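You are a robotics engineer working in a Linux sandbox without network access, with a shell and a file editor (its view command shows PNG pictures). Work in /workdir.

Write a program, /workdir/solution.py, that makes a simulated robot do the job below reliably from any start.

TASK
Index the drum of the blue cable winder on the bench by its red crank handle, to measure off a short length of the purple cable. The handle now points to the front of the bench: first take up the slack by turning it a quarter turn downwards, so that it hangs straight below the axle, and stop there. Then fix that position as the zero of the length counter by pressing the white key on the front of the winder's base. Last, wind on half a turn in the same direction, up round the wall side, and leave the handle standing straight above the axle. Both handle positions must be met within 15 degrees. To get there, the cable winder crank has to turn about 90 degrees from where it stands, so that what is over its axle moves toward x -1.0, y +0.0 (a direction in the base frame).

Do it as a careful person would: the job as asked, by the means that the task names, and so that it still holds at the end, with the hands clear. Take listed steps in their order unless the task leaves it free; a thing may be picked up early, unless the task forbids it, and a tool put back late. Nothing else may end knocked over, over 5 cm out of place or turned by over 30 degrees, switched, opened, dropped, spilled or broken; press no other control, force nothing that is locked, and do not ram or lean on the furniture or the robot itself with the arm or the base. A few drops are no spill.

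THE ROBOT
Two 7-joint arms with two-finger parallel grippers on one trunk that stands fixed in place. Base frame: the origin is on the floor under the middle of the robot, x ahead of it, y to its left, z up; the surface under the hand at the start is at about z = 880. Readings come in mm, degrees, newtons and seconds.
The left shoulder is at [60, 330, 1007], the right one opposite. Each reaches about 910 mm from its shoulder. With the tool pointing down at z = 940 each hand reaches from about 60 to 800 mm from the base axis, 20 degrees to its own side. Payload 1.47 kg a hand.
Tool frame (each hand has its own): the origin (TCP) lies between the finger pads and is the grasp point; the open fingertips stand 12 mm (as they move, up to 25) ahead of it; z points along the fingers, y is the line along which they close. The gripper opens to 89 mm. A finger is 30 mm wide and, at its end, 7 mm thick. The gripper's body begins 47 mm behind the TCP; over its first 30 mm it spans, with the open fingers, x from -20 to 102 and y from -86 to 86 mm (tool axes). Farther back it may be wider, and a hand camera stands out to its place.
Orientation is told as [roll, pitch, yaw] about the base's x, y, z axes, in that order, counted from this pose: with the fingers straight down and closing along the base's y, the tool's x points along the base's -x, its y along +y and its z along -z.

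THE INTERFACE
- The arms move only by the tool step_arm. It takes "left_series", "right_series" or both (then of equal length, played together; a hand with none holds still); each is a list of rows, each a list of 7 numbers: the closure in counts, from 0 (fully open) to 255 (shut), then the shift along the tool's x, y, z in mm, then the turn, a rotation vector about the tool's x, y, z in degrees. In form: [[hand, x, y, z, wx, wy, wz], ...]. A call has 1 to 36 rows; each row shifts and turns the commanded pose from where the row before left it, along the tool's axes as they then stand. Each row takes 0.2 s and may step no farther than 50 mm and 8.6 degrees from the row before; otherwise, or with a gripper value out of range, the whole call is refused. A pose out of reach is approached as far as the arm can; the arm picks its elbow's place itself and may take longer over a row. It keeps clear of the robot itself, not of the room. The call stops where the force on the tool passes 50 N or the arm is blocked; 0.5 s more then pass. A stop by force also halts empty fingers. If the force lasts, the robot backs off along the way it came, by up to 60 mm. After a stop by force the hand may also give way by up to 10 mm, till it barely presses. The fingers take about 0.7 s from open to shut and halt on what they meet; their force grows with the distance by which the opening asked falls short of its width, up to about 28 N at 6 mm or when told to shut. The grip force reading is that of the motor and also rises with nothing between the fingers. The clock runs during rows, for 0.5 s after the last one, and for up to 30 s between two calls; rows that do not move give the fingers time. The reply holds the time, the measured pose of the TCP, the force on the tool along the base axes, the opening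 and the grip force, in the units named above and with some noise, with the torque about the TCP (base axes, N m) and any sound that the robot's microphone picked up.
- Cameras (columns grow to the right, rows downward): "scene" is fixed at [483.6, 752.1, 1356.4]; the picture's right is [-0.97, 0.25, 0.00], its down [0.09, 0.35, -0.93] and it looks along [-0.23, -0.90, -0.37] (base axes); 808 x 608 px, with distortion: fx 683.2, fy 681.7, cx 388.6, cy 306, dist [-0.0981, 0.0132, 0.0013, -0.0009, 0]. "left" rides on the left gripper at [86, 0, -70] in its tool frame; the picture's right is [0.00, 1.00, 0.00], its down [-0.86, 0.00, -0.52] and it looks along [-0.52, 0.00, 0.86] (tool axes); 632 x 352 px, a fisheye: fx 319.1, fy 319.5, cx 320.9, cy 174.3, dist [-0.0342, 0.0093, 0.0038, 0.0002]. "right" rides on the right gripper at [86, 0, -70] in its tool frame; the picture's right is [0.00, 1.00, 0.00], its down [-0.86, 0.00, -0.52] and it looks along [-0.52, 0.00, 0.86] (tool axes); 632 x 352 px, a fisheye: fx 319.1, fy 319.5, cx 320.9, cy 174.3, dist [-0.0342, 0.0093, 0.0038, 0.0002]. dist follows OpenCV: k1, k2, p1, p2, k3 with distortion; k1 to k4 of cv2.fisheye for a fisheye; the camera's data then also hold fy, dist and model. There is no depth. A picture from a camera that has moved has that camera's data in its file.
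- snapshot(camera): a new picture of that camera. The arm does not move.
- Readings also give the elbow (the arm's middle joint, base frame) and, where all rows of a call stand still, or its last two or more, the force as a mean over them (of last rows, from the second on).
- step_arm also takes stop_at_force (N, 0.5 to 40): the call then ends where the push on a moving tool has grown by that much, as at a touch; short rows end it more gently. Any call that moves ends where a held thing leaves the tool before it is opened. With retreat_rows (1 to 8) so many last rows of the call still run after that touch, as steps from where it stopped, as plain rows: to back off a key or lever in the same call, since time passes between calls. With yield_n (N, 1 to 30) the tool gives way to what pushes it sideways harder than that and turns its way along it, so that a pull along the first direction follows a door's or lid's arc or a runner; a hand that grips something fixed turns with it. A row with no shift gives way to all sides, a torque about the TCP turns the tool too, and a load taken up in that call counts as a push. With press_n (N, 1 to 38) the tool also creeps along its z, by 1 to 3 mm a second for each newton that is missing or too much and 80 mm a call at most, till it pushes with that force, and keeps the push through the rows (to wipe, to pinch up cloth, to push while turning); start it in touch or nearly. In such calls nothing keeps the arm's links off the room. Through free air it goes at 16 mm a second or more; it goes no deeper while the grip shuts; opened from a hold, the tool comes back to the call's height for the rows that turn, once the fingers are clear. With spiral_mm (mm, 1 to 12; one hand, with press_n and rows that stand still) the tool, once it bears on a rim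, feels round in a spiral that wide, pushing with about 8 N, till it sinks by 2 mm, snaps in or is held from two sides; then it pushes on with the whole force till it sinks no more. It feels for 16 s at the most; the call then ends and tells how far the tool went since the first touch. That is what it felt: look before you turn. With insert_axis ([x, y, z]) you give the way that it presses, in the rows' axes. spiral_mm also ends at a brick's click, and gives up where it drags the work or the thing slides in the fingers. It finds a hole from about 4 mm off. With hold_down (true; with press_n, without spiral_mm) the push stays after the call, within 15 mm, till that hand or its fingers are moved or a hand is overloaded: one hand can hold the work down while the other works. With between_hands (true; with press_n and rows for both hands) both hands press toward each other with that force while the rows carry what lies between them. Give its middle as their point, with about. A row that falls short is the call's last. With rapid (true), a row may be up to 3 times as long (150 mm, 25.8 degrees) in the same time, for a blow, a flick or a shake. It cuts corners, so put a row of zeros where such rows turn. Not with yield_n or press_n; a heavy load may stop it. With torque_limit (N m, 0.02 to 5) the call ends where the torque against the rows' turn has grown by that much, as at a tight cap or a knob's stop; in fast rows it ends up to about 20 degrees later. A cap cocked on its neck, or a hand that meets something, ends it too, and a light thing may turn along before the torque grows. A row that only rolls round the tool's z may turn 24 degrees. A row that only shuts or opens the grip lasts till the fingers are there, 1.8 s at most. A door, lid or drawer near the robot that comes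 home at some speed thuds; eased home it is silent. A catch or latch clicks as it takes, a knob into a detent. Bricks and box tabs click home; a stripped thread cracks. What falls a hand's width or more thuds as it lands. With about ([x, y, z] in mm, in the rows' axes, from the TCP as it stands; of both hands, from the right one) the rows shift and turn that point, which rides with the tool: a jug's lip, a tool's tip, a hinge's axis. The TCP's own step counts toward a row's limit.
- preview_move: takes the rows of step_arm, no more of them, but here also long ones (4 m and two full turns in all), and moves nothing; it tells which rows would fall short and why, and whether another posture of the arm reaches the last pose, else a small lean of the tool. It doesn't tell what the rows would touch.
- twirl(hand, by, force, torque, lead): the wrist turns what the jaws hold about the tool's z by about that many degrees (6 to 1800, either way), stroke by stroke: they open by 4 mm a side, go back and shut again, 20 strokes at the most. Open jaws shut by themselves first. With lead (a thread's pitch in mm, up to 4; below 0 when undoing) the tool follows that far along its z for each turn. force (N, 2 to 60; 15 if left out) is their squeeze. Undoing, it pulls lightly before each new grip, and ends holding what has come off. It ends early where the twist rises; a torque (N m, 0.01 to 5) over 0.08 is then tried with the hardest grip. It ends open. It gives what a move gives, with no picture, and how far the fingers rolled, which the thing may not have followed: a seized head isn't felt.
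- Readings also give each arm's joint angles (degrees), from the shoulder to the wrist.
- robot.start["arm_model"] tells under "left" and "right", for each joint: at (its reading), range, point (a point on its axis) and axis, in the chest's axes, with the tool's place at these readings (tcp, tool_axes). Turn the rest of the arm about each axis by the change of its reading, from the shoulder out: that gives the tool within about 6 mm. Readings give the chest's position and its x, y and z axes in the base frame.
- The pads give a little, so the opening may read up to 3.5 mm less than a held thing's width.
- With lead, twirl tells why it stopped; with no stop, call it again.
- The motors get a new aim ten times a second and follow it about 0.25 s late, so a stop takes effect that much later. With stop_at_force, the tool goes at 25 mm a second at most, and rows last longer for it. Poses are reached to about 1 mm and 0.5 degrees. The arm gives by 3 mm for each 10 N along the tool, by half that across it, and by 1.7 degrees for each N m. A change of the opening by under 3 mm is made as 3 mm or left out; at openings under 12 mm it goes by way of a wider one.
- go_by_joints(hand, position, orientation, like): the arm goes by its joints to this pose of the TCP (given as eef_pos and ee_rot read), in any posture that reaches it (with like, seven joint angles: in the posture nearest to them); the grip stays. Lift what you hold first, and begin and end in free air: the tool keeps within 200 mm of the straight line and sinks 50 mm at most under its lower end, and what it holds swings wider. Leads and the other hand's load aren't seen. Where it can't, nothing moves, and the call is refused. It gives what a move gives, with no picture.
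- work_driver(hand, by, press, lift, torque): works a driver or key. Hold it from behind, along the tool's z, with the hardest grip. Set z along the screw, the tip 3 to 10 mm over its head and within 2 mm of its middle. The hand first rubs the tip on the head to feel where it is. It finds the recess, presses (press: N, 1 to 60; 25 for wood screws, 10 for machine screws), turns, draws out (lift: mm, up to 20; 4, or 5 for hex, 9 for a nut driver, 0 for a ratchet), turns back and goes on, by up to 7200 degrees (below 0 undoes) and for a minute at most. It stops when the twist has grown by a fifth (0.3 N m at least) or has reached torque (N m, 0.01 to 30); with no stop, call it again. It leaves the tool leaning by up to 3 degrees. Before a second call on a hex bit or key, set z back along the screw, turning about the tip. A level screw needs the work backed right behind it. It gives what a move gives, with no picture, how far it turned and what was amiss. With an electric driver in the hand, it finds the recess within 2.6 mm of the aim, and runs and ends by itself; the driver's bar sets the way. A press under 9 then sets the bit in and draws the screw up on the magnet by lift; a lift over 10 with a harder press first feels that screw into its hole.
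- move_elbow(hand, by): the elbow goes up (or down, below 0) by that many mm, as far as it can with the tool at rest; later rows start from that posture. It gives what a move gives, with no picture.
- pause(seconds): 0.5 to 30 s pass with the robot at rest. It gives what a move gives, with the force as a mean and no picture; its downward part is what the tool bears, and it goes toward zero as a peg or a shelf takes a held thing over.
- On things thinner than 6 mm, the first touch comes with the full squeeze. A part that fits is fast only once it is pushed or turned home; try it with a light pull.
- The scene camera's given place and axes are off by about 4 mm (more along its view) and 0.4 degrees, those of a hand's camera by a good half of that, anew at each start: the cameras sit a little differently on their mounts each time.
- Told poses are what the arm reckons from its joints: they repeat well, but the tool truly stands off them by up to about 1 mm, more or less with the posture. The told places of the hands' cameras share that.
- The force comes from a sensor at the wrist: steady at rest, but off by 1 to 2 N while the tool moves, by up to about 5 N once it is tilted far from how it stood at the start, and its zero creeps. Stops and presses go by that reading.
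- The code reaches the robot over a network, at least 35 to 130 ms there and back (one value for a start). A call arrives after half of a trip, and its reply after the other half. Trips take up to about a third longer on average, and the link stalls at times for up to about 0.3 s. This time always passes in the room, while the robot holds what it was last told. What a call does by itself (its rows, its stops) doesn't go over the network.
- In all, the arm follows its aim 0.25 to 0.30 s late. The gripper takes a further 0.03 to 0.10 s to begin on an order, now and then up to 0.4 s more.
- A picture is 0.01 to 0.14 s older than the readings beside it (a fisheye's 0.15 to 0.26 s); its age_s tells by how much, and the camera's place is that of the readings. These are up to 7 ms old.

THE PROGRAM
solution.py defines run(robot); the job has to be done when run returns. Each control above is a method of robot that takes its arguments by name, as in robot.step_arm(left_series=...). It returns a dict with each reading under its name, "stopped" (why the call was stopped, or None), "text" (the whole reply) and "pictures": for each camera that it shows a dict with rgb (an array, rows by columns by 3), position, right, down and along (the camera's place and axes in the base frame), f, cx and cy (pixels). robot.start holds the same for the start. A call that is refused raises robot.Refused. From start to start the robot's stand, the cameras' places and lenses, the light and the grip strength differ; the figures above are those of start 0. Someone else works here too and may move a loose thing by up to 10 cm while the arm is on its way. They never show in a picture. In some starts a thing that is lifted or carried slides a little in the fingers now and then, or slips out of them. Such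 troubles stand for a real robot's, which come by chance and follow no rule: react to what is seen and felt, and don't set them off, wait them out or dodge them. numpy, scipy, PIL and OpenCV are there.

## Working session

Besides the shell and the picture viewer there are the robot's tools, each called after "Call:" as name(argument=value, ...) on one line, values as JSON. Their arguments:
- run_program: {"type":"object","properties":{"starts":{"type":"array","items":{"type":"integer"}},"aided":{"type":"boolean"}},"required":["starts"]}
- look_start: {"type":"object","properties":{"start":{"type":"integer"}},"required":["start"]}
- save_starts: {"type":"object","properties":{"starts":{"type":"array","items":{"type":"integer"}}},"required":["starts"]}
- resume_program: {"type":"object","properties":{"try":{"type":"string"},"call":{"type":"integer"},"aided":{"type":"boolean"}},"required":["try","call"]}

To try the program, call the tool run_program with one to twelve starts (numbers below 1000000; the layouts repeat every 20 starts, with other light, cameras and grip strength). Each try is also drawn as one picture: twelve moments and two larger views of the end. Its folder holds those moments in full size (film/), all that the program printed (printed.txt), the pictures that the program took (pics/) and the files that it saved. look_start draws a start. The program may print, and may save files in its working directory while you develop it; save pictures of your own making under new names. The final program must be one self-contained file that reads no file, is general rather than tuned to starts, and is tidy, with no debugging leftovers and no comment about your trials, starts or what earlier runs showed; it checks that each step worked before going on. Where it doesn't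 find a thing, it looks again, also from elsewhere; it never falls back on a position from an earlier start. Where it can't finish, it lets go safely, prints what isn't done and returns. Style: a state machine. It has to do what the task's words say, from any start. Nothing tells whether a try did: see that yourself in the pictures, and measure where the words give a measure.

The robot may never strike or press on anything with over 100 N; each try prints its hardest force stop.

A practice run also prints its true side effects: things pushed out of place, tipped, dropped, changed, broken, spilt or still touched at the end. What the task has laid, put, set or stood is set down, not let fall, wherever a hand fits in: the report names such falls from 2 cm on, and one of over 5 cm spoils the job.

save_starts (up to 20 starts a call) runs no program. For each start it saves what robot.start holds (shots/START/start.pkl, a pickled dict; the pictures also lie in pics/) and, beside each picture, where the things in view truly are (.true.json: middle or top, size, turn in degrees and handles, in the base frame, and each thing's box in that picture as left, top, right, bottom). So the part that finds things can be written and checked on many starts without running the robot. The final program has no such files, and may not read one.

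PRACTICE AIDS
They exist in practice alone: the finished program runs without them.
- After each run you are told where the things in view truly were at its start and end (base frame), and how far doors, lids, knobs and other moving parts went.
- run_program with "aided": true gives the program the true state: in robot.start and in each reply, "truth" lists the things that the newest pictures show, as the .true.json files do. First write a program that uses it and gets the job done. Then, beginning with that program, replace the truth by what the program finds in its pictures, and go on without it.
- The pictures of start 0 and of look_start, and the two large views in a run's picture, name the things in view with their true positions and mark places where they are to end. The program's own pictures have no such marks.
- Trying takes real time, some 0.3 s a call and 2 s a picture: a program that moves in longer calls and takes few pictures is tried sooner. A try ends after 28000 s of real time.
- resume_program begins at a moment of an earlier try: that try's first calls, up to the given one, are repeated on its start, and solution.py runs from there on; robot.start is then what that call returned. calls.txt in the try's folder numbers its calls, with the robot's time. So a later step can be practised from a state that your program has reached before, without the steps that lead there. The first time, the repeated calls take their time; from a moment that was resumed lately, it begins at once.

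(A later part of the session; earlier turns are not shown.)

```bash
cd /workdir && cp sol_v2.py solution.py && grep -n "DBG\|Faulty\|_real_run\|open(\|imwrite" solution.py; wc -l solution.py && cat solution.py
```

```text
576 solution.py
"""Index the cable winder: crank the handle down, zero the counter, crank it up.

The right hand takes the red handle end-on and rolls with the crank, so the handle never
slips in the fingers. The left hand presses the white key. Lengths are in mm, angles in
degrees, forces in N. The crank's angle counts from straight up, by way of the bench's front.
"""
from enum import Enum, auto

import cv2
import numpy as np
from scipy.optimize import least_squares
from scipy.spatial.transform import Rotation

# The winder's own axes: x toward the wall, y along the axle from the handle to the key, z up.
BENCH_Z = 880.0
CRANK_RADIUS = 85.0
HANDLE_RADIUS, HANDLE_LENGTH = 12.0, 76.0
KEY_SIZE = np.array([20.0, 30.0, 6.0])
COUNTER_FROM_KEY = np.array([47.0, 0.0, -10.0])
FRONT, BELOW, ABOVE = 90.0, 180.0, 360.0
AIMED_WITHIN, ALLOWED_WITHIN = 6.0, 12.0

OPEN, SHUT = 0, 255
UP = np.array([0.0, 0.0, 1.0])
FINGERS_DOWN = np.diag([-1.0, 1.0, -1.0])
HAND_YAW = {"left": 20.0, "right": -20.0}  # keeps the last joints away from their limits
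FINGERTIP = np.array([3.0, 6.0, 24.0])  # on the low edge of the shut, leaning fingers (tool axes)
GRIP_LEAN = 25.0  # the wrist leans toward the axle, which keeps the hand camera off the bench
GRIP_OFFSET, STAND_OFF = 10.0, 70.0  # from the handle's middle, out along the axle
WRIST_WOUND = 90.0  # the last joint, before the hand swings level; leaves it the whole turn
TRAVEL_Z = BENCH_Z + 380.0
KEY_LEAN = [-22.0, -15.0]  # about x and y: away from the drum and its post
KEY_VIEW = 115.0  # how far back along the fingers the key and the counter are looked at
PRESS_FORCES = (9.0, 18.0, 32.0)
MAX_GRIPS = 4
SEARCH_SPOTS = {
    "right": [(330, -150), (330, -280), (430, -200), (330, -40), (230, -150)],
    "left": [(330, 200), (330, 320), (420, 260), (330, 90), (230, 200)],
}
STEPS = ("turn the handle straight below the axle", "press the zero key",
         "turn the handle straight above the axle")


class Trouble(Exception):
    """The job cannot go on."""


def unit(v):
    return v / np.linalg.norm(v, axis=-1, keepdims=True)


def about(axis, degrees):
    return Rotation.from_euler(axis, degrees, degrees=True).as_matrix()


def turn_between(axes, other):
    """The rotation vector from one orientation to another, in the axes of the first."""
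    return Rotation.from_matrix(axes.T @ other).as_rotvec(degrees=True)


def spaced(start, end, step):
    """Even steps after start, up to and including end."""
    count = max(1, int(np.ceil(abs(end - start) / step)))
    return np.linspace(start, end, count + 1)[1:]


# ---------------------------------------------------------------- seeing

HANDLE_SHAPE = np.array([[HANDLE_RADIUS * np.cos(a), end * HANDLE_LENGTH, HANDLE_RADIUS * np.sin(a)]
                         for a in np.radians(range(0, 360, 10)) for end in (-0.5, 0.5)])
KEY_SHAPE = KEY_SIZE * [[x, y, z] for x in (-0.5, 0.5) for y in (-0.5, 0.5) for z in (-1.0, 0.0)]


class Picture:
    """A hand camera's picture with its fisheye geometry."""

    def __init__(self, data):
        self.rgb = np.ascontiguousarray(data["rgb"], np.uint8)
        self.hue, self.sat, self.val = cv2.split(cv2.cvtColor(self.rgb, cv2.COLOR_RGB2HSV))
        self.blue = (self.hue > 101) & (self.hue < 122) & (self.sat > 95) & (self.val > 25)
        self.position = np.array(data["position"], float)
        self.axes = np.array([data["right"], data["down"], data["along"]], float)
        self.focal = data["f"]
        self.matrix = np.array([[data["f"], 0, data["cx"]], [0, data["fy"], data["cy"]], [0, 0, 1.0]])
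        self.dist = np.array(data["dist"], float)

    def rays(self, pixels):
        pixels = np.array(pixels, float).reshape(-1, 1, 2)
        flat = cv2.fisheye.undistortPoints(pixels, self.matrix, self.dist)[:, 0]
        return unit(np.column_stack([flat, np.ones(len(flat))]) @ self.axes)

    def pixels(self, points):
        local = (np.reshape(points, (-1, 3)) - self.position) @ self.axes.T
        flat = local[:, None, :2] / local[:, None, 2:]
        return cv2.fisheye.distortPoints(flat, self.matrix, self.dist)[:, 0]

    def red_outlines(self, min_blue=0.0):
        """Red reaches into purple here, since the handle's underside mirrors the blue base."""
        above_grain = self.rgb[..., 0].astype(int) - self.rgb[..., 1] > 0.14 * np.median(self.val)
        return self.outlines(((self.hue < 8) | (self.hue > 130)) & (self.sat > 105) & above_grain, min_blue)

    def white_outlines(self):
        if not self.blue.any():
            return []
        pale = self.rgb.min(axis=2) > 0.75 * np.median(self.val[self.blue])
        return self.outlines(pale & (self.sat < 135), min_blue=0.1)

    def outlines(self, mask, min_blue):
        """The mask's uncut blobs that have this share of the winder's blue around them."""
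        mask = cv2.morphologyEx(mask.astype(np.uint8), cv2.MORPH_CLOSE, np.ones((3, 3), np.uint8))
        height, width = mask.shape
        found = []
        for contour in cv2.findContours(mask, cv2.RETR_EXTERNAL, cv2.CHAIN_APPROX_NONE)[0]:
            x, y, w, h = cv2.boundingRect(contour)
            if cv2.contourArea(contour) < 60 or min(x, y, width - x - w, height - y - h) == 0:
                continue
            pad = max(w, h) // 2
            if self.blue[max(y - pad, 0):y + h + pad, max(x - pad, 0):x + w + pad].mean() >= min_blue:
                found.append(Outline(self, contour))
        return found


class Outline:
    """A blob's convex outline: its extent in a fan of directions round the line of sight."""

    FAN = np.radians(range(0, 360, 15))

    def __init__(self, picture, contour):
        rays = picture.rays(contour)
        self.eye, self.focal = picture.position, picture.focal
        self.sight = unit(rays.mean(axis=0))
        across = unit(np.cross(picture.axes[1], self.sight))
        self.fan = np.outer(across, np.cos(self.FAN)) + np.outer(np.cross(self.sight, across), np.sin(self.FAN))
        self.extent = self.extent_of(rays) + 0.25

    def extent_of(self, rays):
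        depth = np.maximum(rays @ self.sight, 1e-6)
        return self.focal * (rays @ self.fan / depth[:, None]).max(axis=0)

    def misfit(self, points):
        return self.extent_of(points - self.eye) - self.extent

    def place_by_size(self, shape):
        """Roughly where the shape would have to be to look this large."""
        span = self.extent.reshape(2, -1).sum(axis=0).max()
        return self.eye + self.sight * self.focal * np.linalg.norm(np.ptp(shape, axis=0)) / span

    def miss(self, point):
        """How far the line of sight passes from a point."""
        return np.linalg.norm(np.cross(self.sight, point - self.eye))


class Fit:
    """The place and yaw at which a shape best fills some outlines; misfit is in pixels.

    hold weighs each change of x, y, z (in the shape's axes) and yaw from the first guess.
    """

    def __init__(self, shape, outlines, place, yaw, hold):
        def misfits(change):
            points = shape @ about("z", yaw + change[3]).T + place + about("z", yaw) @ change[:3]
            return np.concatenate([o.misfit(points) for o in outlines] + [change * hold])

        best = least_squares(misfits, np.zeros(4), loss="soft_l1", max_nfev=60)
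        self.outlines = outlines
        self.place = place + about("z", yaw) @ best.x[:3]
        self.yaw = yaw + best.x[3]
        self.misfit = np.abs(best.fun[:-4]).mean()


FREE, KEEP_YAW, KEEP_PLANE = (0, 0, 0, 0.05), (0, 0, 0, 10), (0, 10, 0, 10)


def best_of(fits, max_misfit):
    return min((f for f in fits if f.misfit < max_misfit), key=lambda f: f.misfit, default=None)


def spot_handle(picture):
    """A level red cylinder of the handle's size over the blue base."""
    fits = [Fit(HANDLE_SHAPE, [o], o.place_by_size(HANDLE_SHAPE), 0.0, FREE)
            for o in picture.red_outlines(min_blue=0.03)]
    return best_of([f for f in fits if abs(f.yaw) < 30 and 120 < f.place[2] - BENCH_Z < 260], 1.2)


def spot_key(picture, crank):
    """A white block of the key's size on the blue base, across the drum from the crank."""
    def on_base(place):
        x, y, _ = crank.axes.T @ (place - crank.centre)
        return -150 < x < 50 and 150 < y < 330 and -50 < place[2] - BENCH_Z < 80

    fits = [Fit(KEY_SHAPE, [o], o.place_by_size(KEY_SHAPE), crank.yaw, KEEP_YAW) for o in picture.white_outlines()]
    return best_of([f for f in fits if on_base(f.place)], 1.2)


def refine(shape, known, outlines, hold):
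    """The known fit with one more view of the same thing, or None if no outline agrees with it."""
    return best_of([Fit(shape, known.outlines + [o], known.place, known.yaw, hold)
                    for o in outlines if o.miss(known.place) < 30], 2.5)


def counter_reads_zero(picture, key):
    """Whether the counter's tenths digit is a twin of its leading zero; None if it cannot be read."""
    per_mm = 4
    x, y = np.meshgrid(np.arange(18, -18, -1 / per_mm), np.arange(42, -42, -1 / per_mm), indexing="ij")
    points = (np.stack([x, y, 0 * x], axis=-1) + COUNTER_FROM_KEY) @ about("z", key.yaw).T + key.place
    pixels = picture.pixels(points).reshape(*x.shape, 2).astype(np.float32)
    flat = cv2.remap(picture.rgb, pixels[..., 0], pixels[..., 1], cv2.INTER_CUBIC).astype(np.float32)
    green = flat[..., 1]
    rows, columns = np.nonzero((green > 1.1 * flat[..., 2]) & (green > 0.55 * green.max()))
    if len(rows) == 0 or not (45 < np.ptp(columns) / per_mm < 62 and 11 < np.ptp(rows) / per_mm < 22):
        return None
    top, bottom, left = rows.min(), rows.max() + 1, columns.min()
    first = green[top:bottom, left:left + 12 * per_mm]
    second = green[max(top - per_mm, 0):bottom + per_mm, left + 15 * per_mm:left + 32 * per_mm]
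    return bool(cv2.matchTemplate(second, first, cv2.TM_CCOEFF_NORMED).max() > 0.8)


# ---------------------------------------------------------------- moving

class Hand:
    """One arm. It keeps the commanded pose, since rows are steps from that pose."""

    def __init__(self, robot, side):
        self.robot, self.side = robot, side
        self.reply = robot.start
        self.closure = OPEN
        self.down = about("z", HAND_YAW[side]) @ FINGERS_DOWN
        self.aim = self.pose()

    def read(self, name):
        return self.reply[f"{self.side}_{name}"]

    def pose(self):
        return np.array(self.read("eef_pos"), float), about("xyz", self.read("ee_rot")) @ FINGERS_DOWN

    def follow(self, poses, **guards):
        """Goes through up to 36 poses; False if the call was stopped."""
        rows = []
        position, axes = self.aim
        for next_position, next_axes in poses:
            step = np.concatenate([axes.T @ (next_position - position), turn_between(axes, next_axes)])
            rows.append([self.closure] + step.tolist())
            position, axes = next_position, next_axes
        self.reply = self.robot.step_arm(**{f"{self.side}_series": rows}, **guards)
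        self.aim = self.pose() if self.reply["stopped"] else (position, axes)
        return not self.reply["stopped"]

    def try_move(self, position, axes, step=30.0, **guards):
        """Goes straight through free air; False if it is stopped or does not get there."""
        for _ in range(2):
            start, start_axes = self.aim
            turn = turn_between(start_axes, axes)
            rows = min(max(np.linalg.norm(position - start) / step, np.linalg.norm(turn) / 8.0, 1.0), 36.0)
            path = [(start + (position - start) * part,
                     start_axes @ Rotation.from_rotvec(turn * part, degrees=True).as_matrix())
                    for part in spaced(0.0, 1.0, 1.0 / rows)]
            if not self.follow(path, **guards):
                return False
            reached, reached_axes = self.pose()
            if np.linalg.norm(reached - position) < 3.0 and np.linalg.norm(turn_between(reached_axes, axes)) < 2.0:
                return True
            self.aim = reached, reached_axes
        return False

    def move(self, position, axes, **options):
        if not self.try_move(position, axes, **options):
            raise Trouble(f"the {self.side} hand did not get to {np.round(position)}: {self.reply['stopped']}")

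    def roll(self, degrees):
        position, axes = self.aim
        if not self.follow([(position, axes @ about("z", part)) for part in spaced(0.0, degrees, 20.0)]):
            raise Trouble(f"the {self.side} wrist was stopped: {self.reply['stopped']}")

    def rise(self, height):
        position, axes = self.aim
        if position[2] < height - 1.0:
            self.move(np.append(position[:2], height), axes)

    def set_jaws(self, closure):
        self.closure = closure
        self.follow([self.aim] * 2)

    def look(self):
        self.reply = self.robot.pause(seconds=0.5)
        return Picture(self.robot.snapshot(camera=self.side)["pictures"][self.side])


class Crank:
    """The circle that the handle's middle runs on, and the right hand's poses round it."""

    def __init__(self, handle_at_front):
        self.yaw = handle_at_front.yaw
        self.axes = about("z", self.yaw)
        self.axle = self.axes[:, 1]
        self.centre = handle_at_front.place - CRANK_RADIUS * self.outward(FRONT)

    def outward(self, angle):
        return self.axes @ about("y", -angle) @ UP

    def polar(self, point, near):
        """A point's angle (the one closest to near) and its distance from the axle."""
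        x, _, z = self.axes.T @ (point - self.centre)
        return near + (np.degrees(np.arctan2(-x, z)) - near + 180) % 360 - 180, np.hypot(x, z)

    def hand_pose(self, angle, radius, offset, lean):
        """Fingers along the handle and closing along its path, with the camera on the outer side."""
        out = self.outward(angle)
        axes = np.column_stack([out, np.cross(self.axle, out), self.axle]) @ about("y", lean)
        return self.centre + radius * out - offset * self.axle, axes

    def grip_pose(self, angle, radius):
        return self.hand_pose(angle, radius, GRIP_OFFSET, GRIP_LEAN)

    def stand_off_pose(self, angle, radius=CRANK_RADIUS):
        """Just off the handle's end. Over the axle the hand levels out, which keeps the wrist high."""
        lean = GRIP_LEAN * (1.0 - max(self.outward(angle)[2], 0.0))
        return self.hand_pose(angle, radius, STAND_OFF, lean)

    def sight_handle(self, picture, near):
        """The angle and radius at which the picture shows the handle on this circle, or None."""
        fits = []
        for outline in picture.red_outlines():
            if outline.sight @ self.axle > 0.1:
                reach = (self.centre - outline.eye) @ self.axle / (outline.sight @ self.axle)
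                fits.append(Fit(HANDLE_SHAPE, [outline], outline.eye + reach * outline.sight, self.yaw, KEEP_PLANE))
        best = best_of([f for f in fits if abs(self.polar(f.place, near)[1] - CRANK_RADIUS) < 12], 4.0)
        return best and self.polar(best.place, near)


# ---------------------------------------------------------------- the job

class State(Enum):
    FIND_HANDLE = auto()
    LINE_UP = auto()
    CHECK_HANDLE = auto()
    GRIP = auto()
    TURN = auto()
    RELEASE = auto()
    FIND_KEY = auto()
    PRESS_KEY = auto()
    CHECK_COUNTER = auto()
    CONFIRM_ZERO = auto()
    CLEAR = auto()
    END = auto()


class Job:
    """Each state is the method of its name, which returns the next state."""

    def __init__(self, robot):
        self.robot = robot
        self.left, self.right = Hand(robot, "left"), Hand(robot, "right")
        self.handle = self.key = self.crank = None
        self.angle = self.hand_angle = FRONT
        self.radius = CRANK_RADIUS
        self.goal = BELOW
        self.at_handle = self.at_key = self.clicked = False
        self.grips = self.presses = self.steps_done = 0

    def run(self):
        state = State.FIND_HANDLE
        while state is not State.END:
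            try:
                state = getattr(self, state.name.lower())()
            except (Trouble, self.robot.Refused) as trouble:
                print(f"Stopped in {state.name}: {trouble}")
                state = State.END if state is State.CLEAR else State.CLEAR
        open_steps = STEPS[self.steps_done:]
        print("Not done: " + "; ".join(open_steps) + "." if open_steps else "All three steps are done.")

    # States

    def find_handle(self):
        self.handle = self.search(self.right, spot_handle, self.survey_handle, "red handle")
        return State.LINE_UP

    def line_up(self):
        """Winds the wrist up for the three-quarter turn and brings the hand to the handle's end."""
        position, axes = Crank(self.handle).stand_off_pose(FRONT)
        self.right.roll(WRIST_WOUND - self.right.read("joint angles")[6])
        self.right.move(position + 110 * UP, axes)
        self.right.move(position, axes)
        self.handle = refine(HANDLE_SHAPE, self.handle, self.right.look().red_outlines(), FREE) or self.handle
        self.crank = Crank(self.handle)
        return State.CHECK_HANDLE

    def check_handle(self):
        """Goes on once the free handle is seen at its goal, and else takes hold of it."""
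        self.measure_handle()
        out_of_grips = self.grips >= MAX_GRIPS
        if abs(self.angle - self.goal) < (ALLOWED_WITHIN if out_of_grips else AIMED_WITHIN):
            self.grips = 0
            self.steps_done += 1
            return State.FIND_KEY if self.goal == BELOW else State.CLEAR
        if out_of_grips:
            raise Trouble("the handle cannot be brought to its goal")
        return State.GRIP

    def grip(self):
        self.grips += 1
        self.stand_off(self.angle, self.radius)
        self.at_handle = True
        if not self.right.try_move(*self.crank.grip_pose(self.angle, self.radius), step=5.0, stop_at_force=10.0):
            print("The hand met something on its way onto the handle.")
            return State.RELEASE
        self.right.set_jaws(SHUT)
        if not self.holding():
            print(f"The jaws shut to {self.right.read('grip_width')} mm, which is not the handle.")
            return State.RELEASE
        return State.TURN

    def turn(self):
        """Cranks in short arcs, and then makes up for what the arm gives under the drum's drag."""
        aimed = self.angle
        for end in spaced(aimed, self.goal, 31.0):
            if not self.crank_arc(aimed, end):
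                return State.RELEASE
            aimed = end
        lag = self.goal - self.angle
        if abs(lag) > 1.5:
            self.crank_arc(aimed, aimed + np.clip(lag, -10.0, 10.0))
        return State.RELEASE

    def release(self):
        self.right.set_jaws(OPEN)
        if self.right.read("grip_width") < 2 * HANDLE_RADIUS + 30:
            raise Trouble("the right jaws did not open")
        self.right.move(*self.crank.stand_off_pose(self.hand_angle), step=12.0)
        self.at_handle = False
        return State.CHECK_HANDLE

    def find_key(self):
        if self.presses == len(PRESS_FORCES):
            raise Trouble("the counter could not be zeroed with the handle below the axle")
        self.key = self.search(self.left, lambda picture: spot_key(picture, self.crank), self.survey_key, "white key")
        return State.PRESS_KEY

    def press_key(self):
        """One press, a little deeper at a time until the key bears the wanted force."""
        force = PRESS_FORCES[self.presses]
        self.presses += 1
        self.left.set_jaws(SHUT)
        self.left.move(*self.key_pose(back=KEY_VIEW))
        self.key = refine(KEY_SHAPE, self.key, self.left.look().white_outlines(), KEEP_YAW) or self.key
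        self.at_key = True
        self.left.move(*self.key_pose(back=25.0, above=12.0), step=20.0)
        self.left.move(*self.key_pose(above=10.0), step=4.0, stop_at_force=6.0)
        unloaded = self.left.read("wrist_force")[2]
        self.clicked = False
        for height in spaced(10.0, -12.0 - force / 2, 2.0):
            went = self.left.follow([self.key_pose(above=height)])
            self.clicked |= "click" in str(self.left.reply.get("heard"))
            if not went or self.left.read("wrist_force")[2] - unloaded > force:
                break
        self.leave_key()
        return State.CHECK_COUNTER

    def check_counter(self):
        """Trusts the counter where it can be read, and else the key's click."""
        zero = counter_reads_zero(self.left.look(), self.key)
        print(f"Key pressed. Click heard: {self.clicked}. Counter reads zero: {zero}.")
        self.park_left()
        return State.CONFIRM_ZERO if zero or (zero is None and self.clicked) else State.FIND_KEY

    def confirm_zero(self):
        """The zero only counts if the handle has stayed below the axle meanwhile."""
        self.measure_handle()
        if abs(self.angle - BELOW) < ALLOWED_WITHIN:
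            self.steps_done, self.goal = 2, ABOVE
        else:
            self.steps_done = 0
        return State.GRIP

    def clear(self):
        """Lets go and takes both hands well away from the winder."""
        if self.at_handle:
            self.release()
        if self.crank is not None:
            self.right.rise(self.crank.centre[2] + 190.0)
        if self.left.closure == SHUT:
            self.park_left()
        return State.END

    # Looking

    def search(self, hand, spot, survey, name):
        """Looks from where the hand is, then from above other parts of the bench."""
        for place in [None] + SEARCH_SPOTS[hand.side]:
            if place is not None:
                hand.rise(TRAVEL_Z)
                if not hand.try_move(np.append(place, TRAVEL_Z), hand.down):
                    continue
            seen = spot(hand.look())
            found = seen and survey(seen)
            if found:
                print(f"The {name} is at {np.round(found.place)}.")
                return found
        raise Trouble(f"the {name} was not found")

    def survey_handle(self, handle):
        """Adds two views from above; None if they do not bear the first one out."""
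        self.right.rise(TRAVEL_Z)
        for offset in ([-70, -70, 190], [0, -105, 190]):
            axes = about("z", handle.yaw)
            self.right.move(handle.place + axes @ offset, axes @ self.right.down)
            handle = refine(HANDLE_SHAPE, handle, self.right.look().red_outlines(), FREE)
            if handle is None:
                break
        return handle

    def survey_key(self, key):
        """Adds two views from the side away from the drum; None if they do not bear the first one out."""
        for offset in ([-140, 50, 260], [-80, 100, 220]):
            self.left.move(key.place + self.crank.axes @ offset, self.crank.axes @ self.left.down)
            key = refine(KEY_SHAPE, key, self.left.look().white_outlines(), KEEP_YAW)
            if key is None:
                break
        return key

    def measure_handle(self):
        """Sights the free handle from just off its end, or from a little to the side."""
        for aside, outward in ((0, 0), (15, 0), (-15, 0), (0, -25)):
            self.stand_off(self.angle + aside, CRANK_RADIUS + outward)
            seen = self.crank.sight_handle(self.right.look(), self.angle)
            if seen:
                self.angle, self.radius = seen
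                print(f"The handle stands at {self.angle:.1f} degrees.")
                return
        raise Trouble("the handle is not to be seen on its circle")

    # The right hand at the crank

    def stand_off(self, angle, radius):
        """Goes round beside the crank's circle, rolling the wrist as the crank would."""
        if not FRONT - 30 < angle < ABOVE + 30:
            raise Trouble("the handle is beyond the wrist's range")
        for part in spaced(self.hand_angle, angle, 30.0):
            self.right.move(*self.crank.stand_off_pose(part, radius))
            self.hand_angle = part

    def holding(self):
        return abs(self.right.read("grip_width") - 2 * HANDLE_RADIUS) < 5.0

    def crank_arc(self, start, end):
        """One arc; the next one takes the radius that the handle has held the hand to."""
        path = [self.crank.grip_pose(angle, self.radius) for angle in spaced(start, end, 3.0)]
        went = self.right.follow(path, stop_at_force=30.0)
        self.angle, self.radius = self.crank.polar(self.right.pose()[0], end)
        self.hand_angle = self.angle
        if not went:
            print(f"The turn was stopped at {self.angle:.0f} degrees: {self.right.reply['stopped']}")
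        elif not self.holding():
            print(f"The handle left the jaws before {self.angle:.0f} degrees.")
        return went and self.holding()

    # The left hand at the key

    def key_pose(self, back=0.0, above=0.0):
        """The leaning fingertip on the key, or so far back along the fingers and above it."""
        axes = self.crank.axes @ about("xy", KEY_LEAN) @ self.left.down
        return self.key.place - axes @ FINGERTIP - back * axes[:, 2] + above * UP, axes

    def leave_key(self):
        if self.at_key:
            self.left.move(*self.key_pose(above=15.0), step=8.0)
            self.left.move(*self.key_pose(back=KEY_VIEW))
            self.at_key = False

    def park_left(self):
        self.leave_key()
        self.left.move(self.key.place + self.crank.axes @ [-130, 80, 280], self.crank.axes @ self.left.down)
        self.left.set_jaws(OPEN)


def run(robot):
    Job(robot).run()
```

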